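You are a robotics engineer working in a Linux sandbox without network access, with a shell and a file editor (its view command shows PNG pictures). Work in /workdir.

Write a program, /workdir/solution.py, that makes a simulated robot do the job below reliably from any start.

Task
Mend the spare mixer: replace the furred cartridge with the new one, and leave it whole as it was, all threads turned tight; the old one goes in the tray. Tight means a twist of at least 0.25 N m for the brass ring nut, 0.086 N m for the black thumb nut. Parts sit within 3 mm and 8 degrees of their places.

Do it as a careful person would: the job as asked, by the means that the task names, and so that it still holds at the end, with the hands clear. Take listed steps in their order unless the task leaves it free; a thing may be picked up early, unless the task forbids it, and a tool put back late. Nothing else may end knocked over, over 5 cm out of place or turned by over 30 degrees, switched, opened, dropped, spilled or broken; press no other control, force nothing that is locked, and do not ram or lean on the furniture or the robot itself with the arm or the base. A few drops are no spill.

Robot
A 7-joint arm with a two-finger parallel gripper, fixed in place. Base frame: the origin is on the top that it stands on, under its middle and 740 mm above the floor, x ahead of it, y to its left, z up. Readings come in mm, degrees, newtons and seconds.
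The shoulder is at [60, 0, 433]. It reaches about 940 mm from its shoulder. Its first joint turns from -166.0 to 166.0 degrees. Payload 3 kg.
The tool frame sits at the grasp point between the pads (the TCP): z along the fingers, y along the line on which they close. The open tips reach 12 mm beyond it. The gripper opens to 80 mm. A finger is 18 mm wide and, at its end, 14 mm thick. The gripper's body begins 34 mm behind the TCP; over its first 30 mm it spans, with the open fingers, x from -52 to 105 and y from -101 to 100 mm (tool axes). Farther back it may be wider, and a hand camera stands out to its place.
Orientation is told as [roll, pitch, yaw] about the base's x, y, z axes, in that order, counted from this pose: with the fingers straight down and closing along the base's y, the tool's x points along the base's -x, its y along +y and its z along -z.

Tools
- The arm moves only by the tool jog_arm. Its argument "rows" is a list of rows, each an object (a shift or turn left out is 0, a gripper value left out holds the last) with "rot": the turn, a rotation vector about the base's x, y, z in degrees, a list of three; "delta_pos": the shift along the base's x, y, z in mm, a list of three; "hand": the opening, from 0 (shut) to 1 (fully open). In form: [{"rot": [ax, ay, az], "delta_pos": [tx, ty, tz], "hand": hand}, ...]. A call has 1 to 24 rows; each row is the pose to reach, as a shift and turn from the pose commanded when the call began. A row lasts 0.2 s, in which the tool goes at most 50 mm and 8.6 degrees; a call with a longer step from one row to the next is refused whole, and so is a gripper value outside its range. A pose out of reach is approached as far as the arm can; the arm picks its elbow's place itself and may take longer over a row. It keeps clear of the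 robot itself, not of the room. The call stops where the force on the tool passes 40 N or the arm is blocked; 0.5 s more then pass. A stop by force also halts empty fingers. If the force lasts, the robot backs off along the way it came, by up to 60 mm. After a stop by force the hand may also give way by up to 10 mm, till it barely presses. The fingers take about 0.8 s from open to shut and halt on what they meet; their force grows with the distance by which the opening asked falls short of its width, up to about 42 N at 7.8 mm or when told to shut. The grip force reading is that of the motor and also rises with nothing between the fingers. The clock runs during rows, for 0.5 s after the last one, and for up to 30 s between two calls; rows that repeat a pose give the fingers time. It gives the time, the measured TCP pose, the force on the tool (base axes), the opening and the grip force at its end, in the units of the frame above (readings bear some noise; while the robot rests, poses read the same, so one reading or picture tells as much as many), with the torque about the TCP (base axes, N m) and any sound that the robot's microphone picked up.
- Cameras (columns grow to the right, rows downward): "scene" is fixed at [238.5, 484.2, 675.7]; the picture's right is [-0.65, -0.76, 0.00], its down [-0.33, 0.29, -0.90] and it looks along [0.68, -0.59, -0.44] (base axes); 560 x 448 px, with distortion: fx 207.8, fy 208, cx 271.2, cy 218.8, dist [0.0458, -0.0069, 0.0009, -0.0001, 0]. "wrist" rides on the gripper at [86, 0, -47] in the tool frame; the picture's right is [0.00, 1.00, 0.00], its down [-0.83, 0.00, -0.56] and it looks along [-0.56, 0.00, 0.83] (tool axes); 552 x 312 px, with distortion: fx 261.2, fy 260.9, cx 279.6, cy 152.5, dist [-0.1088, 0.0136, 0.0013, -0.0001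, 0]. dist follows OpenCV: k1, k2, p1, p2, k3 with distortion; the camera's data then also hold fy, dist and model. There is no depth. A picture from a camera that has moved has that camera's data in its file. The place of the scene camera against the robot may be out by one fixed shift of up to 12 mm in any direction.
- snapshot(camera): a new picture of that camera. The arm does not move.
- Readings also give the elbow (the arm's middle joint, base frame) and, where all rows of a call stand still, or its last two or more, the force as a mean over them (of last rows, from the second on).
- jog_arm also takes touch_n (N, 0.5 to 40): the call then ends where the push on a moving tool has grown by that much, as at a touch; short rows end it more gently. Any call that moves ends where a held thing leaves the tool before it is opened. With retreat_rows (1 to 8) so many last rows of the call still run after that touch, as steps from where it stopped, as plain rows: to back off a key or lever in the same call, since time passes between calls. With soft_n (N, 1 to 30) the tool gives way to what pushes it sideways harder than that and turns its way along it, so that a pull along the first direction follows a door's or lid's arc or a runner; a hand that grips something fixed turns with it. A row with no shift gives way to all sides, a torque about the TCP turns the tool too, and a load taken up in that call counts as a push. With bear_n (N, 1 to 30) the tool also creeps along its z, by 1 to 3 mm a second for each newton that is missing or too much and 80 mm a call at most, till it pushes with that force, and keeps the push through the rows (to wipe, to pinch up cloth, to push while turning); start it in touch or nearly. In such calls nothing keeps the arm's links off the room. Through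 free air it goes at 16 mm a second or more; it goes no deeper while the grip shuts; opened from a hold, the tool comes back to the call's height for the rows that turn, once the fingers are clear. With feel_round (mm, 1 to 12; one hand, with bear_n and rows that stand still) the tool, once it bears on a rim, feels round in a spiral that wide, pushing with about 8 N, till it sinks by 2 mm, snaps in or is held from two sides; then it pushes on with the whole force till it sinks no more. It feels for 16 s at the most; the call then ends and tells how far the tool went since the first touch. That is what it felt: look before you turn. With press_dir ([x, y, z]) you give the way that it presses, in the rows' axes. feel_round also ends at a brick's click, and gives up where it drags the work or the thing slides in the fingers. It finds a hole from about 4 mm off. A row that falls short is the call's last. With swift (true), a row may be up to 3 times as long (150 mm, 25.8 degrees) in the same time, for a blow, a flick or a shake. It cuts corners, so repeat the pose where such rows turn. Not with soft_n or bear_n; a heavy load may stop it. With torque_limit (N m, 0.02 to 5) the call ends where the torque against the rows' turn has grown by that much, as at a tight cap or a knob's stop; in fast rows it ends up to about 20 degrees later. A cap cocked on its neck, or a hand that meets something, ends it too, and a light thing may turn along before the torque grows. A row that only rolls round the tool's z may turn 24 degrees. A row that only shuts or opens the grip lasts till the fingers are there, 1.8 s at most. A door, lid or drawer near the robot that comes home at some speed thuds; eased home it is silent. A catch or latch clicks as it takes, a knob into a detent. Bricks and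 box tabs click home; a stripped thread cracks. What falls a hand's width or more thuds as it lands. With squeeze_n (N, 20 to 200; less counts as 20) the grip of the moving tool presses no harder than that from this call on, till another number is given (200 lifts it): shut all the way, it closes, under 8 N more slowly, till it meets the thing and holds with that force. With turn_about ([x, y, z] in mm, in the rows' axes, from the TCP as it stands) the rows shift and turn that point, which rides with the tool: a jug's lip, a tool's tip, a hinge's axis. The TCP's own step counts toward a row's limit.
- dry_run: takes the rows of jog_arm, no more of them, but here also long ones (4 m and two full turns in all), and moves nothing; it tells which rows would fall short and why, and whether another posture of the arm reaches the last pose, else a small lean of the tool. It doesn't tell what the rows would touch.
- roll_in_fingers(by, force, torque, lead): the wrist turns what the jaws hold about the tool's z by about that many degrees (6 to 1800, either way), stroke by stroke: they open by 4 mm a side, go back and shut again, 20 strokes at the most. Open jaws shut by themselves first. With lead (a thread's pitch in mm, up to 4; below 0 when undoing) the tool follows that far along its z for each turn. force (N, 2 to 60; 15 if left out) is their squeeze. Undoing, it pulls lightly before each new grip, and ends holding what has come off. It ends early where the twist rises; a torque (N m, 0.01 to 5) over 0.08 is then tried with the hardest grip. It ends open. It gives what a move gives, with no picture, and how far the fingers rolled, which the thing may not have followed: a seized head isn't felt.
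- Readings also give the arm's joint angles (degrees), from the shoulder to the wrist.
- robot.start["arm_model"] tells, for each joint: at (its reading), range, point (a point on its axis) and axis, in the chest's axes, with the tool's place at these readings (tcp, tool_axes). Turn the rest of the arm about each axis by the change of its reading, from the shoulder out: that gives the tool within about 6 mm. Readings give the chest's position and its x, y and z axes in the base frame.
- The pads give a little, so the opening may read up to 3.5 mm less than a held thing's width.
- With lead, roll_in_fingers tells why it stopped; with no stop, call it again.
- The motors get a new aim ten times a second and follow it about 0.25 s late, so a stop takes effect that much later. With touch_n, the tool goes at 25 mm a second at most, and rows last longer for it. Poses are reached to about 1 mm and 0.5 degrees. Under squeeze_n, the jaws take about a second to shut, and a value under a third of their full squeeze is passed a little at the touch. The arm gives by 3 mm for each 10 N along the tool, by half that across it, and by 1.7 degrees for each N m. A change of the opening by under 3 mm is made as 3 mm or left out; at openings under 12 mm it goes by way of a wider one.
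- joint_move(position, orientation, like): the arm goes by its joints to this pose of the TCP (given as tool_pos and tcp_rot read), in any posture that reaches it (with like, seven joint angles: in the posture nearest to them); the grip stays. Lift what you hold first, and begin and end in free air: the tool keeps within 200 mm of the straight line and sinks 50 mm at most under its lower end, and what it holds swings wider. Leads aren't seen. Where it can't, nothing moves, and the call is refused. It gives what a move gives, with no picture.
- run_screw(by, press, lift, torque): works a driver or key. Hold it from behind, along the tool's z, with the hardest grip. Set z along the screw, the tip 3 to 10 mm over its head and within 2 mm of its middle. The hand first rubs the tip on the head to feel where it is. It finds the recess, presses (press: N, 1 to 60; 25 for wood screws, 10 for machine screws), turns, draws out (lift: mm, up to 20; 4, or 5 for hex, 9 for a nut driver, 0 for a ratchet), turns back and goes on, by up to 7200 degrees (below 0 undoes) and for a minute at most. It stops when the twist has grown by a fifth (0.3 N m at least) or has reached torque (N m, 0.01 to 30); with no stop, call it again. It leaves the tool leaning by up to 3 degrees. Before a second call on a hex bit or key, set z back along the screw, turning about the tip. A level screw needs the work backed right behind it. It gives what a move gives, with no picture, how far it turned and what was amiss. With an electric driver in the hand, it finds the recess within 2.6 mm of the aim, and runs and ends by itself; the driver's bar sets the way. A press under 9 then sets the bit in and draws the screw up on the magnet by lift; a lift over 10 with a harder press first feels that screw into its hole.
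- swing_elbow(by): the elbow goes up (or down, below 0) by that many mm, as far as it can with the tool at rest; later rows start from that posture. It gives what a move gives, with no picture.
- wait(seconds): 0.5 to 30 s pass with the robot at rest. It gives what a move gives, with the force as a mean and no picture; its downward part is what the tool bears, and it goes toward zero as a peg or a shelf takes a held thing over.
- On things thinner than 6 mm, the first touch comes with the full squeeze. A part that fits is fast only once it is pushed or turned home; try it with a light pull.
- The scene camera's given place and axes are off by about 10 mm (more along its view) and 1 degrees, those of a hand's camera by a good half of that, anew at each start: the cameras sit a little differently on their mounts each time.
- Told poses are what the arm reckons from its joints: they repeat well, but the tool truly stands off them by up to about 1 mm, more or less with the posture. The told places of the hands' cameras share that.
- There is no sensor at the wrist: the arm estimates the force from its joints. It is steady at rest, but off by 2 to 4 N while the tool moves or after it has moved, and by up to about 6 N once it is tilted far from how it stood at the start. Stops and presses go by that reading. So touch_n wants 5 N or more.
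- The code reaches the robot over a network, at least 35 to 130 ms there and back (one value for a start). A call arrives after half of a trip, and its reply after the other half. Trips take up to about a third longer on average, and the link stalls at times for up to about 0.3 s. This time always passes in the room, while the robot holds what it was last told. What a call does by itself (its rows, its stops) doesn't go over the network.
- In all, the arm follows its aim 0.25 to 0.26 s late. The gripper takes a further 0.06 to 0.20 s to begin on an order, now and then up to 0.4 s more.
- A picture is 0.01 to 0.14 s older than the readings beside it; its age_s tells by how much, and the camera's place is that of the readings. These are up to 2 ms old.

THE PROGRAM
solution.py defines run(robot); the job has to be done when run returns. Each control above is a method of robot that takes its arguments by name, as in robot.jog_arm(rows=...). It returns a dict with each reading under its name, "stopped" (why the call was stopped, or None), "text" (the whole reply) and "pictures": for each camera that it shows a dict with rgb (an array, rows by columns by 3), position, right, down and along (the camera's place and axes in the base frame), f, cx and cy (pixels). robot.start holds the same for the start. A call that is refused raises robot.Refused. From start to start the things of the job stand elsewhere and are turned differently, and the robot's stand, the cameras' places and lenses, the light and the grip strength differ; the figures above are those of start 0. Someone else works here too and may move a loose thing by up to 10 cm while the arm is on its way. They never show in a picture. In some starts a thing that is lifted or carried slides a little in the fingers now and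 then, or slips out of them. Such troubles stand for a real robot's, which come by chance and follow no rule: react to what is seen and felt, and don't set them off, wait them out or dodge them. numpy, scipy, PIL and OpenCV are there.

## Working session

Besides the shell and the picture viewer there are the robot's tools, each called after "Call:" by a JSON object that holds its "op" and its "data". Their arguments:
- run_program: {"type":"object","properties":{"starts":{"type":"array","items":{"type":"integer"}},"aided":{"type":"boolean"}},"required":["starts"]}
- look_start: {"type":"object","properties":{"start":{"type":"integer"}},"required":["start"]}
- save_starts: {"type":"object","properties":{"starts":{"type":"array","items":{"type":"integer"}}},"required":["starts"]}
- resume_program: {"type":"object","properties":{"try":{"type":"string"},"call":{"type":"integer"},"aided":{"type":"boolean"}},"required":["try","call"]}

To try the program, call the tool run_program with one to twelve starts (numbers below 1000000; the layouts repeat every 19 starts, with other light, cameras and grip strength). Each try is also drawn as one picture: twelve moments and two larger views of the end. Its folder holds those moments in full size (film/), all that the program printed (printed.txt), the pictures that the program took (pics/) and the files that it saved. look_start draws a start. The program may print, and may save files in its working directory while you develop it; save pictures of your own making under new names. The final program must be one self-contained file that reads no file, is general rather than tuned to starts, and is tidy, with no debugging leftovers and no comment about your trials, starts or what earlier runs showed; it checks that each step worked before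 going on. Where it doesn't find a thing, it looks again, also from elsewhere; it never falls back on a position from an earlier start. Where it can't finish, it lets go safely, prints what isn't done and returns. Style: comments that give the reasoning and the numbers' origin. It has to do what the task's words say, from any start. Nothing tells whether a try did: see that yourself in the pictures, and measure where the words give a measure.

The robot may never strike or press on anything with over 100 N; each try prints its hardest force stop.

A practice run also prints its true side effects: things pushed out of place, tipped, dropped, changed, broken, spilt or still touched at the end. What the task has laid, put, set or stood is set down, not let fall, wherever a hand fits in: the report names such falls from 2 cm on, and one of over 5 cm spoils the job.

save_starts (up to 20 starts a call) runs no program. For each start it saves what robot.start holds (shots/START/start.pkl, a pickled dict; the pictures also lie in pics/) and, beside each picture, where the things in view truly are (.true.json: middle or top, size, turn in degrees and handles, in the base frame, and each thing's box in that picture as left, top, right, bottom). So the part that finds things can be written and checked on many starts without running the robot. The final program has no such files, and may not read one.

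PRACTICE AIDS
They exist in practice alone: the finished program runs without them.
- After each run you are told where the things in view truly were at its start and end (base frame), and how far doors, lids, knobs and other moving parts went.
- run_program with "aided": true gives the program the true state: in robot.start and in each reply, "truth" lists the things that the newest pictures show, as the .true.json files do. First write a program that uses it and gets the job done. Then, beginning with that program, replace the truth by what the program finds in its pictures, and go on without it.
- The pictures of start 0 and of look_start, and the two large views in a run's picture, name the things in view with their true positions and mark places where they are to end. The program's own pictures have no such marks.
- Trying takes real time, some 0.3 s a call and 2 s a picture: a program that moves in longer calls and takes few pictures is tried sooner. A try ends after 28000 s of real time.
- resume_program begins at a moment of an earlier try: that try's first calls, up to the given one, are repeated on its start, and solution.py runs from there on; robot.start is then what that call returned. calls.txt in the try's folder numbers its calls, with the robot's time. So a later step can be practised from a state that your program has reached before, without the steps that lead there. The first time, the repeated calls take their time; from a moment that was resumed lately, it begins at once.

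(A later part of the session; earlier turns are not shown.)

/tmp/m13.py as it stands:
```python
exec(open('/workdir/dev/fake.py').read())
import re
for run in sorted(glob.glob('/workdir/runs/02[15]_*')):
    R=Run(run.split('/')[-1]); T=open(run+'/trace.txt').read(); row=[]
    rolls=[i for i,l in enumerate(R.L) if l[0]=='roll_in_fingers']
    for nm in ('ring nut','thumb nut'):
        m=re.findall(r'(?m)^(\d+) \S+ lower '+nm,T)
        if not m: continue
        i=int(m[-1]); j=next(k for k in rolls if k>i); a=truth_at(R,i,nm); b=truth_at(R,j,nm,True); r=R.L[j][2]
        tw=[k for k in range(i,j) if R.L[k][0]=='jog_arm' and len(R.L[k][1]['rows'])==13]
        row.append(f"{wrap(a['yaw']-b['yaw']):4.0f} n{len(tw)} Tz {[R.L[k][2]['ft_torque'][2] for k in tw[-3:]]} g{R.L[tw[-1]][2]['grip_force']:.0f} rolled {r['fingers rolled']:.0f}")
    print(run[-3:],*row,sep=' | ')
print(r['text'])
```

```bash
cd /workdir && cat src/h_job.py
```

```text
# ------------------------------------------------------------------- the job

STROKE = 240.0          # of the wrist's 328 degrees
THREAD = 1100.0         # both nuts go three turns and a little from catching to tight
PITCH = {THUMB_NUT: 0.7, RING_NUT: 1.5}
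TIGHT = {THUMB_NUT: 0.086, RING_NUT: 0.25}
PUSH = 31.0             # push fits take up to 25 N, and the force reading is up to 4 N off


class Fitter(Handler):
    """The work on the mixer."""

    def __init__(self, robot):
        super().__init__(robot)
        self.felt = []

    # ---- the mixer's axis

    def feel_axis(self):
        """A grip on something fast pulls the hand onto its middle, along the line on which the fingers close."""
        tool = self.arm.pose
        self.felt.append((tool.R[:2, 1], tool.R[:2, 1] @ tool.p[:2]))
        trace("felt", self.arm.at[5], tool.R[:2, 1] @ (tool.p - self.bench.mixer.p)[:2], self.on_axis(0) - self.bench.mixer.p, "q3", self.arm.reply["joint angles"][2], self.arm.opening)

    def on_axis(self, z):
        """A point of the mixer's axis: the last grips decide, and the pictures where they leave it open."""
        lines = self.felt[-10:] + [(0.3 * way, 0.3 * way @ self.bench.mixer.p[:2]) for way in np.eye(2)]
        return at_height(np.linalg.lstsq(*map(np.array, zip(*lines)), rcond=None)[0], z)

    def go_over_mixer(self, aim, opening=None):
        """Travel to an aim over the mixer, and check that the mixer is still there."""
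        self.travel(aim, opening)
        pose = self.confirm(MIXER)
        if apart(pose.p, self.on_axis(0)) > 3 or abs(wrap(pose.yaw - self.bench.mixer.yaw)) > 2:
            self.missed = MIXER
            raise Setback("the mixer has shifted")

    def see_on_mixer(self, part, attitudes):
        """The likeness and pose of a part on the mixer, in its seat or caught higher up, from two sides."""
        bench, views = self.bench, []
        for yaw in sorted((easiest(bench.mixer.yaw + angle, bench.mixer.p) for angle in (-45, 60)),
                          key=lambda yaw: abs(yaw - self.arm.aim[5])):
            self.go_over_mixer(aim_at(self.on_axis(CLEAR + 10), yaw), WIDE)
            views.append(self.arm.look())
        others = bench.things(part)
        guesses = [Pose(self.on_axis(z), bench.mixer.R @ attitude)
                   for z in np.arange(part.seat, entry(part) + 3, 6) for attitude in attitudes]
        pose, score = max((fit_pose(views, part.solids, guess, (8, 5, 3, 2), (3, 3, 3), (3, 3, 5), others)
                           for guess in guesses), key=second)
        if pose.tilt > 6:
            pose, score = best_near(views, part, pose, others)
        trace("seated", part.name, score, [painted(view, part, pose) for view in views], pose.p - bench.seat(part).p, pose.tilt, wrap(pose.yaw - bench.mixer.yaw))
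        return score * max(painted(view, part, pose) for view in views), pose

    # ---- taking apart

    def grip_aim(self, part, yaw):
        """The aim for a part on the mixer. For a grip below LOWEST, the hand swings the palm off the stud."""
        z = self.bench.where[part].p[2] + part.grip
        if z < LOWEST and part not in PITCH:
            return aim_at(self.on_axis(z), yaw, 40 * towards(yaw + 90))
        return aim_at(self.on_axis(max(z, LOWEST)), yaw)

    def grip_in_place(self, part, yaw):
        """Shut the fingers on a part that is on the mixer."""
        arm, aim = self.arm, self.grip_aim(part, yaw)
        self.go_over_mixer(raised(aim, max(30, CLEAR - aim[2])), part.width + PLAY)
        arm.go(raised(aim, 25))
        self.close_on(part, aim, part.width)
        self.feel_axis()
        self.held.p = arm.pose.into(self.on_axis(self.bench.where[part].p[2]))

    def twist(self, part, angle):
        """One stroke with a nut, following its thread."""
        arm = self.arm
        rows = int(abs(angle) / 20) + 1
        way = aim_at(Z * max(PITCH[part] * angle / 360, LOWEST - 0.5 - arm.aim[2]), angle)
        if not arm.follow([arm.aim + way * row / rows for row in range(1, rows + 1)]):
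            raise Setback(f"the {part.name} jams")
        self.feel_axis()

    def regrip(self, part, yaw):
        arm = self.arm
        arm.open(part.width + 12)
        arm.go(self.grip_aim(part, arm.aim[5]))
        arm.go(self.grip_aim(part, yaw))
        arm.shut(part, part.width)
        self.feel_axis()

    def comes_off(self):
        """A light pull: 3 mm are 10 N if the nut is on its thread, and the hand then stays behind."""
        arm = self.arm
        aim, before = arm.aim, arm.at[2]
        arm.go(raised(aim, before + 3 - aim[2]), step=1.6)
        loose = arm.at[2] - before > 1.8
        trace("pull", before - aim[2], arm.at[2] - before, arm.force[2])
        arm.go(aim)
        return loose

    def unscrew(self, part):
        start = easy_yaw(self.bench.mixer.p) - STROKE / 2
        self.grip_in_place(part, start)
        for stroke in range(1, 11):
            self.twist(part, STROKE)
            if stroke * STROKE > THREAD / 2 and self.comes_off():
                return
            self.regrip(part, start)
            foot = self.on_axis(part.seat + PITCH[part] * min(stroke * STROKE, THREAD) / 360)
            self.held = self.arm.pose.inverse() @ upright(foot, start)
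        raise Setback(f"the {part.name} doesn't come off its thread")

    def take_off(self, part):
        """Take a part off the mixer and lift it clear."""
        arm, pose = self.arm, self.bench.where[part]
        if part in PITCH:
            self.unscrew(part)
        else:
            self.grip_in_place(part, easiest(pose.yaw + part.ways[0], pose.p))
        aim = np.r_[self.on_axis(arm.aim[2]), arm.aim[3:]]
        if not (arm.go(raised(aim, 20), step=2.5) and arm.go(raised(aim, entry(part) + 25 - pose.p[2]), step=8)):
            raise Setback(f"the {part.name} is stuck")

    def take(self, part):
        """Get a part into the fingers, wherever it is."""
        pose = self.bench.where[part]
        if self.bench.on_mixer(part) and pose.tilt < 20 and apart(pose.out(Z * part.grip), self.on_axis(0)) < 6:
            self.take_off(part)
        else:
            self.pick(part)

    def remove(self, part):
        """See to it that a part is off the mixer and out of its way."""
        bench = self.bench
        if BODY[0].distance(bench.mixer.into(bench.where[part].out(part.points) * (1, 1, 0))) < 40:
            self.take(part)
            self.put_down(self.free_spots())
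            self.confirm(part)

    def discard(self, part):
        """Stand a part in the tray, from the mixer or from wherever it has got to."""
        if not self.bench.on_mixer(part):
            self.stand_ready(part)
        tray = self.locate(TRAY)
        spots = [(np.hypot(x, y) / 5, at_height(tray.out([x, y, 0]), tray.p[2] + TRAY_FLOOR))
                 for x in range(-12, 13, 6) for y in range(-36, 37, 12)]
        self.take(part)
        self.put_down(spots, margin=3, tips=(0, 6, 12, 18), into=TRAY)
        self.confirm(part)

    # ---- building up

    def stand_ready(self, part):
        """Get a part upright in a place where the hand can take it as the mixer needs it."""
        for _ in range(2 * TRIES):      # turning it over takes two grips
            if self.ready(part, self.get_at(part)[0]):
                return
            self.pick(part)
            self.put_down(self.free_spots())
            self.locate(part)
        raise Trouble(f"the {part.name} won't stand upright")

    def lower_on(self, part, yaw, foot):
        """Lower the held part along the mixer's axis till its foot is at this height, or the palm at the stud.

        The fits have about 1 mm of play. Where it lands on a rim instead, it is lifted and
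        tried a little turned and aside, first across the fingers, where it is known least.
        """
        arm = self.arm

        def aim(height, x=0, y=0, angle=0):
            aim = aim_at(self.on_axis(height), yaw + angle)
            aim[:3] += pose_of(aim).R @ ([x, y, 0] - self.held.p)
            return raised(aim, max(0, LOWEST - aim[2]))

        self.go_over_mixer(aim(entry(part) + 25))
        straight = self.check_hold()
        for aside in ((0, 0, 0), (0.7, 0, 0), (-0.7, 0, 0), (0, 0.7, 3), (0, -0.7, -3), (1.4, 0, -2), (-1.4, 0, 2),
                      (0, 0, 6), (0, 0, -6), (2.2, 0, 0), (-2.2, 0, 0)):
            if not straight:
                raise Setback(f"the {part.name} sits askew in the fingers")
            arm.feel(aim(entry(part) + 5, *aside), step=4)
            arm.settle(arm.aim)
            arm.feel(aim(foot - 2, *aside), step=2)
            if arm.at[2] > aim(foot + 2)[2]:
                straight = self.check_hold()
            trace("lower", part.name, aside, (arm.pose @ self.held).p[2], arm.reply["contact_force"], arm.at - aim(foot, *aside))
            if arm.at[2] < aim(foot + 2)[2] + 0.5:
                self.bench.note(part, self.bench.seat(part))
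                return
            arm.go(aim(entry(part) + 8, *aside), step=8)
            straight = self.check_hold()
        raise Setback(f"the {part.name} doesn't go on")

    def press(self):
        """Push down, ever harder up to PUSH, till the hand sinks no more; then ease off."""
        arm, zero = self.arm, self.arm.force[2]
        for _ in range(15):
            # The robot stops at 40 N in all, and the arm gives 3 mm for each 10 N.
            before, lack = arm.at[2], min(PUSH + zero - arm.force[2], 37 - np.linalg.norm(arm.force))
            if not arm.go(raised(arm.aim, -min(7, 0.3 * lack)), step=2) or (lack < 3 and before - arm.at[2] < 0.3):
                break
            trace("press", arm.at[2], arm.aim[2], arm.reply["contact_force"], arm.reply.get("heard"))
        arm.go(raised(arm.aim, arm.at[2] - arm.aim[2]))

    def push_in_cartridge(self, yaw):
        """Its seal bites 14 mm over the seat. Where the lug then stops on the rim, a small turn finds the notch."""
        arm = self.arm
        self.lower_on(NEW, yaw, NEW.seat + 16)
        for angle in (0, 4, -4, 8, -8):
            arm.go(np.r_[arm.aim[:5], yaw + angle])
            self.press()
            self.check_hold()
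            if (arm.pose @ self.held).p[2] < NEW.seat + 4:
                break
        arm.go(np.r_[arm.aim[:5], yaw])

    def click_on_collar(self, yaw):
        """The stud keeps a gripping hand from following it down, so the fingertips press on its top."""
        arm = self.arm
        arm.heard = ""
        self.lower_on(COLLAR, yaw, COLLAR.seat)
        self.let_go()
        top = aim_at(self.on_axis(COLLAR.seat + COLLAR.points[:, 2].max() + 12), yaw)
        arm.go(raised(top, 20), opening=30)
        arm.feel(top, step=2)
        self.press()
        if "snap" not in arm.heard:
            raise Setback("the collar doesn't click on")

    def slip_on_lever(self, yaw):
        """It goes on as the stem's square is turned, and then over the spout within their play."""
        self.lower_on(LEVER, yaw + wrap(self.bench.where[NEW].yaw - self.bench.mixer.yaw) / 2, LEVER.seat)
        self.arm.go(np.r_[self.arm.aim[:5], yaw])

    def screw_on(self, part):
        """Start a nut on its thread, run it down till the fingers slide on it, and try its twist."""
        arm = self.arm
        start = easy_yaw(self.bench.mixer.p) + STROKE / 2
        self.lower_on(part, start, part.seat + PITCH[part] * THREAD / 360)
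        for _ in range(3):
            self.twist(part, -STROKE)
            if not self.comes_off():
                break
            self.regrip(part, start)
        else:
            raise Setback(f"the {part.name} doesn't catch its thread")
        for _ in range(int(THREAD / STROKE)):
            self.regrip(part, start)
            self.twist(part, -STROKE)
        self.regrip(part, start - 100)
        arm.holding = None
        for force in (20, 30, 40):
            arm.note(self.robot.roll_in_fingers(by=360, force=force, torque=1.5 * TIGHT[part], lead=PITCH[part]))
            arm.aim = arm.at
            if "rose to the torque" in arm.reply["text"]:
                return
        raise Setback(f"the {part.name} doesn't get tight")

    def refit(self, part):
        """Put a part on the mixer and check that it sits right. One that sits wrong there comes off first."""
        bench = self.bench
        if bench.on_mixer(part):
            self.remove(part)
            self.locate(part)
        self.stand_ready(part)
        self.pick(part)
        if part in PITCH:
            self.screw_on(part)
        else:
            fit = {NEW: self.push_in_cartridge, COLLAR: self.click_on_collar, LEVER: self.slip_on_lever}[part]
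            fit(self.yaw_to_fit(self.held))
        self.let_go()
        like, pose = self.see_on_mixer(part, [np.eye(3)])
        # The job allows 3 mm and 8 degrees; the picture tells them to about 1 mm and 1.5 degrees.
        if like < SURE or abs(pose.p[2] - part.seat) > 2 or max(pose.tilt, abs(wrap(pose.yaw - bench.mixer.yaw))) > 6.5:
            raise Setback(f"the {part.name} doesn't sit right")
        bench.note(part, pose)

    # ---- setbacks

    def free_hand(self, part):
        """Put down a part that is still being carried, let go of any other, and lift the hand clear."""
        arm, bench = self.arm, self.bench
        if self.held:
            bench.note(part, arm.pose @ self.held)
        if arm.holding and not bench.on_mixer(part):
            self.check_hold()
            self.put_down(self.free_spots())
        elif arm.aim[2] < CLEAR or self.held:
            self.let_go()
        arm.go(raised(arm.aim, max(0, CLEAR - arm.aim[2])))

    def recover(self, part):
        """After a setback, see where things have got to."""
        bench = self.bench
        self.free_hand(part)
        if self.missed is MIXER:
            self.felt = []
            self.locate(MIXER)
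        self.missed = None
        like, pose = 0, None
        if apart(bench.where[part].p, bench.mixer.p) < 90:
            tilts = [tilt * towards(way) for tilt in (10, 25, 50, 75) for way in range(30, 360, 60)]
            like, pose = self.see_on_mixer(part, turn([np.zeros(3), *tilts]))
        # Some fit is always found on the mixer's many edges, so a fair one counts only if the part is nowhere else.
        if like < 0.65:
            try:
                pose = self.locate(part)
            except Trouble:
                if like < SURE:
                    raise
        bench.note(part, pose)

    def persist(self, step, part):
        """Do a step, and begin it anew after each setback."""
        for attempt in range(TRIES):
            try:
                if attempt:
                    self.recover(part)
                return step(part)
            except Setback as setback:
                trace("SETBACK", setback)
                print(f"Setback: {setback}.")
        raise Trouble(f"{TRIES} tries with the {part.name} have failed")


def run(robot):
    fitter = Fitter(robot)
    steps = [(fitter.locate, NEW, "found")]
    steps += [(fitter.remove, part, "taken off") for part in (THUMB_NUT, LEVER, COLLAR, RING_NUT)]
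    steps += [(fitter.discard, OLD, "put in the tray")]
    steps += [(fitter.refit, part, "fitted") for part in (NEW, RING_NUT, COLLAR, LEVER, THUMB_NUT)]
    try:
        fitter.survey()
        if fitter.bench.where[NEW].tilt > 45:       # standing it up takes room, so it comes first
            steps.insert(1, (fitter.stand_ready, NEW, "stood up"))
        while steps:
            fitter.persist(*steps[0][:2])
            steps.pop(0)
        fitter.arm.go(raised(fitter.arm.aim, 100))
        print("The mixer is mended.")
    except (Trouble, Setback, robot.Refused) as trouble:
        trace("TROUBLE", trouble)
        print(f"Stopped, since {trouble}. Not done:", ", ".join(f"{part.name} {state}" for _, part, state in steps))
        with contextlib.suppress(Trouble, Setback, robot.Refused):
            fitter.free_hand(steps[0][1])
```

```bash
cd /workdir && cat src/a_head.py src/b_models.py src/e_arm.py
```

```text
"""Replace the cartridge of a single-lever mixer.

The mixer is taken apart from the top (thumb nut, lever, collar, ring nut), the
furred cartridge goes into the tray, and it is built up again round the new one
as its leaflet says: red lug in notch, collar clicks on, lever over spout.

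Things are found by fitting the edges of simple solid models to the pictures of
the hand camera. Lengths are in mm, angles in degrees, forces in N.
"""
import contextlib
import copy
import itertools
import operator

import cv2
import numpy as np
from scipy import ndimage
from scipy.sparse.csgraph import dijkstra
from scipy.spatial.distance import cdist
from scipy.spatial.transform import Rotation

X, Y, Z = np.eye(3)
SHOULDER = np.array([60.0, 0, 433])
first, second = operator.itemgetter(0), operator.itemgetter(1)


class Trouble(Exception):
    """The job can't be finished."""


class Setback(Exception):
    """A step went wrong, but may be tried again."""


# ------------------------------------------------------------------ geometry

def turn(vector):
    """Rotation matrix of a rotation vector."""
    return Rotation.from_rotvec(vector, degrees=True).as_matrix()


def turn_vector(matrix):
    return Rotation.from_matrix(matrix).as_rotvec(degrees=True)


def wrap(angle):
    return (angle + 180) % 360 - 180


def heading(vector):
    return float(np.degrees(np.arctan2(vector[1], vector[0])))


def towards(angle):
    return np.array([np.cos(np.radians(angle)), np.sin(np.radians(angle)), 0.0])


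def circle(radius):
    return radius * np.array([towards(angle) for angle in range(0, 360, 30)])


def at_height(point, z):
    return np.array([point[0], point[1], z], float)


def apart(a, b):
    """Distance between two points as seen from above."""
    return float(np.hypot(a[0] - b[0], a[1] - b[1]))


class Pose:
    """A frame: origin p, axes in the columns of R."""

    def __init__(self, p=(0, 0, 0), R=None):
        self.p = np.array(p, float)
        self.R = np.eye(3) if R is None else np.array(R, float)

    def __matmul__(self, other):
        return Pose(self.p + self.R @ other.p, self.R @ other.R)

    def inverse(self):
        return Pose(-self.R.T @ self.p, self.R.T)

    def out(self, points):
        """Points of this frame, told in the outer one."""
        return np.asarray(points) @ self.R.T + self.p

    def into(self, points):
        return (np.asarray(points) - self.p) @ self.R

    @property
    def yaw(self):
        return heading(self.R[:, 0])

    @property
    def tilt(self):
        return float(np.degrees(np.arccos(np.clip(self.R[2, 2], -1, 1))))


def upright(point, yaw=0.0):
    return Pose(point, turn(Z * yaw))


class Round:
    """A turned solid about z, given by its (height, radius) corners from foot to top.

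    bore and hollow are the radii of the holes in its top face and its foot face.
    """

    def __init__(self, *corners, bore=0.0, hollow=0.0, pose=None):
        self.z, self.r = np.array(corners, float).T
        self.rims = [(z, r) for z, r in (*corners, (self.z[-1], bore), (self.z[0], hollow)) if r]
        self.pose = pose or Pose()

    def holds(self, points):
        q = self.pose.into(points)
        radius = np.interp(q[..., 2], self.z, self.r, left=0, right=0)
        return np.hypot(q[..., 0], q[..., 1]) < radius - 0.15

    def hides(self, points, eye):
        r = self.r.max()
        enter, leave = Block((-r, -r, self.z[0]), (r, r, self.z[-1]), pose=self.pose).passage(points, eye)
        hidden = enter < leave
        if hidden.any():
            shares = np.linspace(enter[hidden], leave[hidden], 20)[..., None]
            hidden[hidden] = self.holds(points[hidden] + shares * (eye - points[hidden])).any(0)
        return hidden

    def edges(self, eye, pitch):
        """Points on its rims and on its outline as seen from eye, and their directions."""
        eye = self.pose.into(eye)
        points, ways = [], []
        for z, r in self.rims:
            a = np.linspace(0, 2 * np.pi, max(6, int(2 * np.pi * r / pitch)), endpoint=False)
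            points.append(np.c_[r * np.cos(a), r * np.sin(a), np.full(len(a), z)])
            ways.append(np.c_[-np.sin(a), np.cos(a), np.zeros(len(a))])
        for z0, z1, r0, r1 in zip(self.z, self.z[1:], self.r, self.r[1:]):
            if z1 - z0 < 2:
                continue
            # The line of sight grazes a cone where it touches the cone's circle at eye level.
            graze = (r0 + (r1 - r0) * (eye[2] - z0) / (z1 - z0)) / max(np.hypot(*eye[:2]), 1e-6)
            if abs(graze) < 1:
                for side in (-1, 1):
                    way = towards(heading(eye) + side * np.degrees(np.arccos(graze)))
                    line, along = points_along(r0 * way + z0 * Z, r1 * way + z1 * Z, pitch)
                    points.append(line)
                    ways.append(along)
        return self.pose.out(np.vstack(points)), np.vstack(ways) @ self.pose.R.T


class Block:
    """A box between two corners; blunt is how much of each level edge's end is rounded off."""

    def __init__(self, low, high, blunt=0.0, pose=None):
        self.low, self.high = np.array(low, float), np.array(high, float)
        self.blunt = blunt
        self.pose = pose or Pose()

    def holds(self, points):
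        q = self.pose.into(points)
        return np.all((q > self.low + 0.15) & (q < self.high - 0.15), axis=-1)

    def passage(self, points, eye):
        """After what share of the way from each point to the eye that way enters and leaves it."""
        a, b = self.pose.into(points), self.pose.into(eye)
        low, high = ((side - a) / (b - a + 1e-9) for side in (self.low + 0.15, self.high - 0.15))
        return np.minimum(low, high).max(-1, initial=0), np.maximum(low, high).min(-1, initial=1)

    def hides(self, points, eye):
        return np.less(*self.passage(points, eye))

    def distance(self, points):
        """How far the nearest of these points is from it."""
        q = self.pose.into(points)
        outside = np.maximum(np.maximum(self.low - q, q - self.high), 0)
        return np.sqrt(np.einsum("ij,ij->i", outside, outside).min(initial=1e6))

    @property
    def corners(self):
        return self.pose.out(np.where(list(np.ndindex(2, 2, 2)), self.high, self.low))

    def edges(self, eye, pitch):
        lines = []
        for axis in range(2 if self.blunt else 3):
            for corner in np.ndindex(2, 2, 2):
                if not corner[axis]:
                    a = np.where(corner, self.high, self.low)
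                    b = a.copy()
                    a[axis], b[axis] = self.low[axis] + self.blunt, self.high[axis] - self.blunt
                    lines.append(points_along(a, b, pitch))
        points, ways = (np.vstack(part) for part in zip(*lines))
        return self.pose.out(points), ways @ self.pose.R.T


def points_along(a, b, pitch):
    length = np.linalg.norm(b - a)
    n = max(1, int(length / pitch))
    return a + np.outer((np.arange(n) + 0.5) / n, b - a), np.tile((b - a) / length, (n, 1))


# ---------------------------------------------------------------- the things
# Sizes are measured from pictures. The mixer's frame has its origin on the table under
# the axis of the body and x along the spout; a part's frame has it in the part's foot.

def lifted(solids, z):
    """The same solids, z higher."""
    solids = [copy.copy(solid) for solid in solids]
    for solid in solids:
        solid.pose = Pose(Z * z) @ solid.pose
    return solids


BOARD_TOP = 10.0
BOARD = Block((-260, -100, 0), (320, 100, BOARD_TOP), blunt=8)
BODY = [Block((-53.4, -59.1, BOARD_TOP), (104.9, 59.1, 34.6), blunt=3),
        Round((34.6, 29.2), (36, 27.2), (113.3, 27.3)),
        Round((20, 11.2), (117.4, 11.2), pose=Pose(Z * 67.2, turn(Y * 78.5)))]
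NECK = Round((113.3, 20.8), (124.8, 20.8), bore=18.4)
NOZZLE = Round((64, 10), (80, 10), pose=Pose(104 * X))
TRAY_FLOOR = 4.0
LEAFLET = Block((-210, 0, -40), (210, 297, 0), pose=Pose(Z * 7, turn(X * 60)))      # an A3 sheet on an easel


def hull_points(solids):
    """Points along the solids' edges and down their round sides."""
    points = [solid.edges(1e3 * towards(yaw), 6)[0] for solid in solids for yaw in (0, 45, 90, 135)]
    return np.unique(np.vstack(points).round(1), axis=0)


class Part:
    """A loose thing. The first solid of its shape is its bulk.

    colour names its paint (see View.paint) and seat the height of its foot in the mixer.
    The fingers take it with the TCP grip above its foot and then read width. ways are
    the hand's yaws against the part in which they can. shape is what to look for, if
    not all of its solids.
    """

    def __init__(self, name, colour, solids, seat=0.0, grip=0.0, width=0.0, ways=range(0, 360, 15), shape=None):
        self.name, self.colour, self.solids = name, colour, solids
        self.seat, self.grip, self.width, self.ways = seat, grip, width, ways
        self.shape = shape or solids
        self.points, self.bulk = hull_points(solids), self.shape[0].edges(1e3 * X, 1)[0]
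        self.middle = 27 * Z if LUG in solids else ((self.bulk.min(0) + self.bulk.max(0)) / 2).round(1)
        self.radius = np.ptp(self.bulk[:, :2], axis=0).min() / 2
        self.span = np.linalg.norm(self.points - self.middle, axis=1).max()

    def resting(self, attitude, spot):
        """Its pose in this attitude with its middle over spot and its lowest point at spot's height."""
        return Pose(at_height(spot - attitude @ self.middle, spot[2] - np.min(self.points @ attitude[2])),
                    attitude)


CARTRIDGE = [Round((0, 17.3), (35.7, 17.3)), Round((35.7, 12.7), (47.8, 12.7)), Round((67.4, 2.4), (80, 2.4))]
STEM = Block((-4.6, -4, 47.8), (4.6, 4, 67.4))
LUG = Block((16.8, -2.7, 21), (20.6, 2.7, 31.5))

STUD_TIP = 175.0
LOWEST = STUD_TIP - 34 + 0.2        # of the TCP over the stud, since the palm is 34 mm behind it

THUMB_NUT = Part("thumb nut", "black", [Round((0, 9.1), (12.7, 9.1), (14.1, 7.6), hollow=3)],
                 seat=167.2, grip=13.6, width=17)
LEVER = Part("lever", "chrome",
             [Round((0, 19.9), (17.3, 19.9), (21.6, 16.2), bore=2.7, hollow=4.8),
              Block((18, -8.1, -4), (87.5, 8.1, 0), pose=Pose(Z * 13.3, turn(Y * -10.2)))],
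             seat=146, grip=14, width=39.4, ways=(0, 20, 40, 140, 160, 180, 200, 220, 320, 340))
COLLAR = Part("collar", "chrome", [Round((0, 27.3), (22.7, 27.3), (28.7, 21.7), bore=13.5, hollow=25)],
              seat=113.3, grip=22, width=52.1)
RING_NUT = Part("ring nut", "brass", [Round((0, 23.9), (16, 23.9), bore=13.1, hollow=21)],
                seat=116.6, grip=21, width=45.7)
OLD, NEW = (Part(name, colour, CARTRIDGE + [STEM, LUG], seat=95, grip=62, width=8.5,
                 ways=(90, -90, 0, 180), shape=CARTRIDGE + [Round((47.8, 5), (67.4, 5))])
            for name, colour in (("furred cartridge", "fur"), ("new cartridge", "deep blue")))
TRAY = Part("tray", "red",
            [Block(*np.sort([side * np.array([x, y, 0]), (38 * side, 64.4 * side, 27.6)], axis=0))
             for x, y in ((35.5, -64.4), (-38, 62)) for side in (-1, 1)],
            shape=[Block((-38, -64.4, 4.3), (38, 64.4, 27.6), blunt=12), Block((-25, -50, 0), (25, 50, 5))])
MIXER = Part("mixer", "slate", BODY + [NECK, NOZZLE], shape=BODY)
GREY = COLLAR, LEVER, THUMB_NUT
WHOLE = BODY + [solid for part in GREY for solid in lifted(part.solids, part.seat)]


def entry(part):
    """The height at which a part's foot meets the mixer: the neck for a cartridge, else the stud."""
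    return NECK.z[-1] if LUG in part.solids else STUD_TIP


def grips(part, pose):
    """The ways to hold a part as it lies: (point, the hand's yaws, width). All but the first are makeshifts."""
    yaws = heading(pose.R[:, 2]) + np.array([0, 180]) if 20 < pose.tilt < 160 else pose.yaw + np.array(part.ways)
    if pose.tilt < 45 or LUG in part.solids:
        yield pose.out(Z * part.grip), yaws, part.width
    else:       # upside down it is taken high, where the hand can swing farthest to turn it over
        yield pose.out(-5 * Z if pose.tilt > 160 and part in (COLLAR, RING_NUT) else part.middle), yaws, part.width
    if LUG in part.solids:          # by its body
        yield pose.out(part.middle), yaws if pose.tilt > 20 else range(0, 360, 15), 2 * part.radius
    elif 60 < pose.tilt < 120:      # by its ends
        yield pose.out(part.middle), yaws + 90, 2 * part.middle[2]
    elif part is LEVER:             # by its handle
        yield pose.out([55, 0, 17]), pose.yaw + np.array([0, 180]), 16


def finger_solids(opening):
    half = opening / 2
    boxes = [((-10, -0.5, -10), (10, 15, 13)), ((-12, 8, -22), (12, 24, -10)), ((-12, 14, -40), (12, 32, -22))]
    return [Block(*np.sort([(x, side * (half + y), z) for x, y, z in box], axis=0))
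            for box in boxes for side in (-1, 1)]


# -------------------------------------------------------------------- moving
# A pose of the hand is kept as an aim: [x, y, z, lean about x, lean about y, yaw]. The
# yaw isn't wrapped, since it tells how far the wrist is wound.

DOWN = np.diag([-1.0, 1, -1])       # the tool's axes with no lean and no yaw
WIDE = 80.0                         # the full opening


def aim_at(point, yaw, lean=(0, 0)):
    return np.array([*point, *lean[:2], yaw], float)


def raised(aim, by):
    return aim + aim_at(Z * by, 0)


def backed(aim, by):
    """An aim so far behind this one, along the fingers."""
    return aim - aim_at(pose_of(aim).R[:, 2] * by, 0)


def pose_of(aim):
    return Pose(aim[:3], turn([aim[3], aim[4], 0]) @ turn(Z * aim[5]) @ DOWN)


def easy_yaw(point):
    """The hand's yaw over this point with the last joint in mid range (-209 to 119)."""
    return heading(point - SHOULDER) + 45


def easiest(yaw, point):
    """This yaw, give or take whole turns, with the wrist wound least."""
    return easy_yaw(point) + wrap(yaw - easy_yaw(point))


def aim_of(pose, near_yaw):
    hinge = np.cross(-Z, pose.R[:, 2])
    lean = hinge * (180 - pose.tilt) / max(np.linalg.norm(hinge), 1e-9)
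    yaw = heading((turn(-lean) @ pose.R @ DOWN)[:, 0])
    return aim_at(pose.p, near_yaw + wrap(yaw - near_yaw), lean)


def stops(start, aim, step):
    """Aims on the straight way to this one: step mm apart at most, and within what a row may turn."""
    way = aim - start
    only_rolls = np.abs(way[:5]).max() < 1e-6 and np.abs(aim[3:5]).max() < 1e-6
    rows = int(max(np.linalg.norm(way[:3]) / step, np.linalg.norm(way[3:]) / (22 if only_rolls else 7.5))) + 1
    return list(np.linspace(start, aim, rows + 1)[1:])


class Joints:
    """The arm's kinematics, from the model that the robot tells."""

    def __init__(self, start):
        model = start["arm_model"]
        chest = Pose(start["chest position"], np.transpose(start["chest axes"]))
        self.at, self.range = np.array(model["at"]), np.array(model["range"])
        self.points, self.axes = chest.out(model["point"]), np.array(model["axis"]) @ chest.R.T
        self.tool = chest @ Pose(model["tcp"], np.transpose(model["tool_axes"]))

    def forward(self, angles):
        """The tool's pose at these angles, and a point and the direction of each joint's axis."""
        link, points, axes = Pose(), [], []
        for point, axis, change in zip(self.points, self.axes, angles - self.at):
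            points.append(link.out(point))
            axes.append(link.R @ axis)
            link = link @ Pose(point, turn(axis * change)) @ Pose(-point)
        return link @ self.tool, points, axes

    def posture(self, aim):
        """Joint angles and the wrist's place for an aim, with the elbow straight up; None out of reach."""
        goal, bearing = pose_of(aim), heading(aim[:3] - SHOULDER)
        angles = np.array([bearing, 15, 0, 130, 0, 55, bearing - aim[5]])
        moving = [0, 1, 3, 4, 5, 6]
        for _ in range(25):
            tool, points, axes = self.forward(angles)
            miss = np.r_[goal.p - tool.p, turn_vector(goal.R @ tool.R.T)]
            if np.abs(miss).max() < 0.2:
                inside = (angles > self.range[:, 0] + 8) & (angles < self.range[:, 1] - 8)
                # The arm is stretched with its elbow at 27 degrees.
                return (angles, points[5]) if inside.all() and angles[3] > 42 else None
            slopes = np.c_[np.radians(np.cross(axes, tool.p - points)), axes].T
            step = np.linalg.lstsq(slopes[:, moving], miss, rcond=1e-4)[0]
            angles[moving] += step * min(1, 20 / np.abs(step).max())
        return None

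    def awkward(self, aim):
        """Whether the wrist is bent inward and aside at once here, so that it would flip over as the hand rises."""
        angles, _ = self.posture(aim)
        outward, aside, _ = angles[5] * towards(angles[4])
        return outward < 0 and abs(aside) > 6


class Arm:
    """The robot's controls in terms of aims. It keeps the aim last given, since rows count from that."""

    def __init__(self, robot):
        self.robot = robot
        self.joints = Joints(robot.start)
        self.reply = robot.start
        self.aim = self.at
        self.holding, self.width = None, 0.0    # the part in the fingers, and the opening on it
        self.heard = ""
        self.barred = []                    # aims that have failed
        self.mount = self.grey = None       # of the hand camera, once they are known

    @property
    def pose(self):
        attitude = Rotation.from_euler("xyz", self.reply["tcp_rot"], degrees=True).as_matrix()
        return Pose(self.reply["tool_pos"], attitude @ DOWN)

    @property
    def at(self):
        """The measured pose, as an aim."""
        return aim_of(self.pose, heading(self.pose.p - SHOULDER) - sum(self.reply["joint angles"][4::2]))

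    @property
    def opening(self):
        return self.reply["opening"]

    @property
    def force(self):
        return np.array(self.reply["contact_force"])

    def look(self):
        picture = self.robot.snapshot(camera="wrist")["pictures"]["wrist"]
        return View(picture, self.pose, self.mount, self.opening, self.grey)

    def note(self, reply):
        """Keep a reply, and watch the fingers: slack or shut ones have lost what they held."""
        self.reply = reply
        self.heard += str(reply.get("heard", ""))
        part = self.holding
        if part and (reply["grip_force"] < 8 or self.opening < 2 or "left the tool" in reply["text"]):
            self.holding, self.aim = None, self.at
            raise Setback(f"the {part.name} has slipped out of the fingers")
        if part and abs(self.opening - self.width) > 4:
            self.width, self.aim = self.opening, self.at
            raise Setback(f"the {part.name} has shifted in the fingers")

    def follow(self, aims, opening=None, **options):
        """Go through these aims, a row each. Tells whether the hand got to the end unstopped."""
        hand = {} if opening is None else {"hand": float(np.clip(opening / WIDE, 0, 1))}
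        for done in range(0, len(aims), 24):
            start, batch = pose_of(self.aim), aims[done:done + 24]
            rows = [{"delta_pos": (goal.p - start.p).tolist(),
                     "rot": turn_vector(goal.R @ start.R.T).tolist(), **hand} for goal in map(pose_of, batch)]
            self.note(self.robot.jog_arm(rows=rows, **options))
            short = "out of reach" in self.reply["text"]
            self.aim = self.at if short or self.reply["stopped"] else np.array(batch[-1])
            if short:
                self.barred.append(aims[-1])
            if short or self.reply["stopped"]:
                return False
        return True

    def go(self, aim, step=40.0, rest=0, **options):
        """Go straight to an aim by so many mm a row, and stay there for rest rows."""
        return self.follow(stops(self.aim, aim, step) + rest * [aim], **options)

    def settle(self, aim):
        """In free air, bring the reading onto the aim: friction leaves the arm up to 1 mm off."""
        for _ in range(3):
            miss = np.abs(aim - self.at)
            if miss[:2].max() < 0.25 and miss[2:].max() < 0.5:
                break
            self.aim = self.at
            self.go(aim, rest=1)
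        self.aim = np.array(aim)

    def feel(self, aim, step, force=7):
        """Go toward an aim till the hand touches something; gives the way left.

        The joints' friction can feign a touch, but only a real one comes again at the same place.
        """
        left = np.inf
        while True:
            arrived = self.go(aim, step, touch_n=force)
            before, left = left, np.linalg.norm((aim - self.at)[:3])
            if arrived or not 3 < left < before - 1:
                return left

    def swing(self, aim):
        """Go to an aim by the joints, and so into the arm's usual posture, if that can be done."""
        posture, goal = self.joints.posture(aim), pose_of(aim)
        orientation = Rotation.from_matrix(goal.R @ DOWN).as_euler("xyz", degrees=True)
        with contextlib.suppress(self.robot.Refused):
            if posture:
                self.note(self.robot.joint_move(position=goal.p.tolist(), orientation=orientation.tolist(),
                                                like=posture[0].tolist()))
                self.aim = self.at if self.reply["stopped"] else aim

    def straighten(self, room):
        """Put the elbow back up. It creeps aside as the arm works, which uses up the wrist's range.

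        The hand strays meanwhile, so it first rises till room(aim) allows for that.
        """
        angles, posture, aim = self.reply["joint angles"], self.joints.posture(self.aim), self.aim
        if abs(angles[2]) > 15 and posture:
            stray = np.linalg.norm(self.joints.forward((angles + posture[0]) / 2)[0].p - aim[:3])
            while room(aim) < 1.3 * stray and aim[2] < 350:
                aim = raised(aim, 10)
            if aim is self.aim or self.go(aim):
                self.swing(aim)

    def unwind(self):
        """Get a joint off its stop. The hand swings wide in that, so it goes well above the leaflet first."""
        self.go(raised(self.aim, max(0, 350 - self.aim[2])))
        point = at_height(SHOULDER + 480 * towards(heading(self.aim[:3] - SHOULDER)), 350)
        self.swing(aim_at(point, easy_yaw(point)))

    def shut(self, part, width):
        """Shut the fingers on a part, and check that they read this width."""
        self.go(self.aim, rest=1, opening=0)
        self.width = self.opening
        if abs(self.width - width) > 4.5:
            raise Setback(f"the fingers missed the {part.name}")
        self.holding = part

    def open(self, opening):
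        self.holding = None
        self.go(self.aim, opening=opening)
```

```bash
cd /workdir && python /tmp/m13.py; cat dev/fake.py dev/c.py
```

```text
t80 |   14 n5 Tz [-0.09, 0.08, -0.25] g32 rolled 16 |   21 n5 Tz [0.04, -0.06, 0.06] g32 rolled 1
t81 |   13 n5 Tz [0.04, 0.1, 0.65] g27 rolled 1 |   20 n5 Tz [0.05, 0.07, 0.19] g29 rolled 2
t82 |   13 n5 Tz [0.19, 0.22, 0.49] g38 rolled 17 |   21 n5 Tz [0.03, 0.23, 0.22] g38 rolled 13
t83 |   13 n5 Tz [-0.08, 0.13, 0.14] g30 rolled 1 |   21 n5 Tz [0.05, 0.06, 0.23] g33 rolled 2
t84 |   14 n5 Tz [0.07, 0.03, 0.62] g32 rolled 2 |   24 n5 Tz [0.06, -0.02, 0.27] g38 rolled 1
t85 |   14 n5 Tz [-0.15, -0.12, -0.11] g32 rolled 1 |   22 n5 Tz [-0.23, -0.27, -0.23] g33 rolled 2
t86 |   13 n5 Tz [-0.07, 0.11, -0.11] g27 rolled 1 |   20 n5 Tz [0.05, 0.13, 0.42] g32 rolled 1
t87 |   16 n5 Tz [0.23, 0.19, 0.43] g44 rolled 21 |   25 n5 Tz [0.1, 0.13, 0.08] g44 rolled 2
t88 |   11 n5 Tz [-0.08, 0.14, 0.33] g33 rolled 17 |   22 n5 Tz [0.06, -0.04, -0.02] g33 rolled 2
t89 |   12 n5 Tz [0.09, 0.1, 0.4] g32 rolled 17 |   21 n5 Tz [0.12, 0.22, 0.36] g32 rolled 2
t90 |   13 n5 Tz [0.21, 0.11, 0.17] g33 rolled 22
t91 |   15 n5 Tz [0.07, 0.0, 0.62] g35 rolled 1 |   22 n5 Tz [0.08, -0.02, 0.14] g35 rolled 2
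117 |   15 n5 Tz [0.2, 0.05, 0.14] g27 rolled 2 |   19 n5 Tz [0.03, 0.11, 0.0] g29 rolled 2
118 |  120 n5 Tz [0.06, 0.03, 0.7] g37 rolled 2 |   28 n5 Tz [0.05, 0.05, 0.21] g37 rolled 2
119 |   17 n5 Tz [0.06, 0.03, 0.58] g44 rolled 11 |   28 n5 Tz [-0.04, -0.11, 0.08] g45 rolled 13
120 |   14 n5 Tz [0.08, -0.03, 0.21] g32 rolled 1 |   18 n5 Tz [-0.03, -0.04, 0.13] g35 rolled 2
121 |   16 n5 Tz [-0.06, 0.01, 0.17] g36 rolled 2
122 |   15 n5 Tz [0.25, -0.11, 0.31] g37 rolled 151 |   23 n5 Tz [0.08, 0.2, 0.24] g39 rolled 2
123 |   12 n5 Tz [0.21, 0.12, 0.41] g31 rolled 2 |   21 n5 Tz [0.15, 0.2, 0.22] g34 rolled 22
124 |   14 n5 Tz [0.32, 0.3, 0.46] g32 rolled 2 |   24 n5 Tz [0.21, 0.15, 0.27] g32 rolled 2
125 |   78 n5 Tz [0.27, 0.2, 0.51] g36 rolled 272 |   29 n5 Tz [0.2, 0.2, 0.18] g38 rolled 2
126 |   18 n5 Tz [0.08, 0.04, -0.4] g33 rolled 1 |   26 n5 Tz [0.06, 0.16, 0.24] g38 rolled 2
127 |  122 n5 Tz [0.08, -0.03, 0.46] g42 rolled 1 |   30 n5 Tz [-0.1, -0.18, 0.04] g42 rolled 2
128 |   85 n5 Tz [-0.14, 0.01, -0.13] g27 rolled 55 |   22 n5 Tz [-0.21, -0.31, -0.06] g29 rolled 13
time_s: 683.8
tool_pos: [502.6, 162.8, 181.1]
tcp_rot: [-0.1, -0.2, 69.1]
contact_force: [-0.3, -1.2, -1.1]
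mean force: [-0.35, -1.07, -1.07]
ft_torque: [0.07, -0.04, -0.14]
opening: 27.8
grip_force: 0.1
joint angles: [38.9, 16.6, -16.8, 142.4, 13.0, 22.0, -58.4]
elbow: [204.1, 86.0, 713.0]
chest position: [-0.1, -0.1, 433.1]
chest axes: [[1.0, 0.0, 0.0], [0.0, 1.0, 0.0], [0.0, 0.0, 1.0]]
fingers rolled: 13.0
strokes: 2
stopped: the twist at the wrist rose to the torque asked for
exec(open('/workdir/dev/geo.py').read())
for f in sorted(glob.glob('/workdir/src/[g-h]_*.py')): exec(compile(open(f).read(),f,'exec'))
def trace(*a): pass
def fitter(R):
    class Rob: start=R.L[0][2]
    F=Fitter(Rob); F.bench=R.bench(); F.camera=R.v(R.snaps[0]); F.arm.mount=R.mount; F.arm.grey=R.grey
    F.bench.note(TRAY,R.mixer@Pose((275,0,10))); return F
PARTS={p.name:p for p in (THUMB_NUT,LEVER,COLLAR,RING_NUT,OLD,NEW,TRAY)}
def truth_at(R,i,name,fwd=False):
    ks=[k for k in R.snaps if k>=i] if fwd else [k for k in R.snaps if k<=i][::-1]
    return next((t for k in ks for t in R.L[k][2].get('truth',[]) if name in t['name'] and 'centre' in t),None)
def state(F,R,i,but=None):
    """bench from the latest truth"""
    for n,p in PARTS.items():
        t=truth_at(R,i,n)
        if t and p is not but:
            c=(p.points.min(0)+p.points.max(0))/2*([1,1,1] if p is LEVER else [0,0,1])
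            F.bench.where[p]=Pose(t['centre'],turn(Z*t['yaw'])@turn(X*t['tilt']))@Pose(-c)
"""c.py RUN a b: calls in detail"""
import sys,pickle,numpy as np
L=pickle.load(open(f'/workdir/runs/{sys.argv[1]}/log.pkl','rb'))
for i in range(int(sys.argv[2]),min(len(L),int(sys.argv[3])+1)):
    n,k,r=L[i]
    if isinstance(r,str): print(i,n,r); continue
    if n=='snapshot': print(i,'snap',[(t['name'][-9:],t['centre'],t['yaw'],t['tilt']) for t in r.get('truth',[]) if 'centre' in t and any(w in t['name'] for w in sys.argv[4:])]); continue
    last=k['rows'][-1] if 'rows' in k else {}
    print(i,n[:4],len(k.get('rows',[])),np.round(last.get('delta_pos',[]),1).tolist(),'h%.0f'%(80*last['hand']) if 'hand' in last else '','|',r['time_s'],r['tool_pos'],r['tcp_rot'],'F',r['contact_force'],'o',r['opening'],r['grip_force'],r.get('heard',''),str(r['stopped'] or '')[11:48])
```

```bash
cd /workdir && for s in 118 127 125 122 117; do echo == $s; grep -n "ring nut" runs/025_start$s/trace.txt | tail -6 | cut -c1-220; done; ls runs/025_start118
```

```text
== 118
109:248 419s confirm ring nut 0.80 1 [0.39 0.86 -0.00] 0.00
110:250 420s confirm ring nut 0.84 1 [-0.44 -0.74 -0.00] 0.00
111:256 428s grip ring nut 46.40 [-0.11 -0.34 -0.30 -0.10 0.17 -0.05]
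113:262 438s hold ring nut 0.81 0.83 free 0.89 [-0.40 -0.01 -0.23] 1.45 False
114:265 447s lower ring nut (0 0 0) 121.40 (-0.30 0.60 1.50) [0.31 0.18 0.22 0.13 0.15 0.05]
129:305 522s seated ring nut 0.84 (1 1) [-0.19 -0.24 -0.47] 2.05 -0.00
== 127
95:223 399s confirm ring nut 0.94 1 [0.76 0.95 0.00] -0.00
96:225 400s confirm ring nut 0.93 1 [-0.48 -0.41 0.00] -0.01
97:231 409s grip ring nut 46.30 [0.49 0.33 0.20 0.21 0.21 -0.06]
99:238 423s hold ring nut 0.76 0.70 free 0.96 [1.25 0.14 -2.55] 3.97 False
100:244 436s lower ring nut (0 0 0) 121.30 (0.50 0.00 1.70) [-0.04 -0.04 0.12 -0.06 0.08 0.33]
115:283 511s seated ring nut 0.84 (1 0.95) [0.59 -0.85 -0.59] 2.78 0.01
== 125
94:217 372s confirm ring nut 0.83 1 [0.10 0.46 -0.00] 0.00
95:219 373s confirm ring nut 0.79 1 [0.14 -0.33 0.00] -0.00
96:225 381s grip ring nut 46.60 [-0.34 0.54 0.40 -0.07 0.12 -0.00]
98:232 392s hold ring nut 0.74 1.35 free 0.88 [1.22 0.13 -3.31] 4.21 False
99:238 405s lower ring nut (0 0 0) 121.40 (0.70 0.10 0.90) [0.00 -0.08 0.22 0.21 0.24 -0.20]
114:277 496s seated ring nut 0.74 (1 1) [-0.08 0.23 -0.04] 1.98 0.04
== 122
97:228 385s confirm ring nut 0.94 1 [0.16 -0.17 0.00] -0.00
98:230 386s confirm ring nut 0.90 1 [0.02 0.36 0.00] -0.00
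99:236 394s grip ring nut 46.60 [0.63 0.68 -0.20 0.30 0.20 0.19]
101:244 406s hold ring nut 0.78 0.81 free 0.83 [0.06 0.02 -0.56] 1.31 False
102:248 417s lower ring nut (0 0 0) 121.20 (0.30 0.60 -0.10) [0.19 0.21 0.02 0.15 0.13 -0.02]
117:288 516s seated ring nut 0.79 (1 1) [-0.46 -0.25 -0.71] 1.12 0.00
== 117
145:328 593s confirm ring nut 0.91 1 [-0.30 0.06 0.00] -0.00
146:330 594s confirm ring nut 0.89 1 [0.09 0.22 0.00] -0.00
147:334 600s grip ring nut 46.10 [0.24 -0.16 0.10 0.15 -0.17 -0.17]
149:341 611s hold ring nut 0.75 1.03 free 0.82 [-0.04 0.15 -0.61] 1.70 False
150:344 620s lower ring nut (0 0 0) 121.20 (-0.80 -1.10 0.30) [-0.35 0.27 0.02 0.21 -0.08 0.12]
165:383 691s seated ring nut 0.82 (1 0.92) [-0.16 -0.19 -0.46] 1.39 0.01
calls.txt
film
film.png
log.pkl
pics
printed.txt
solution.py
trace.txt
```

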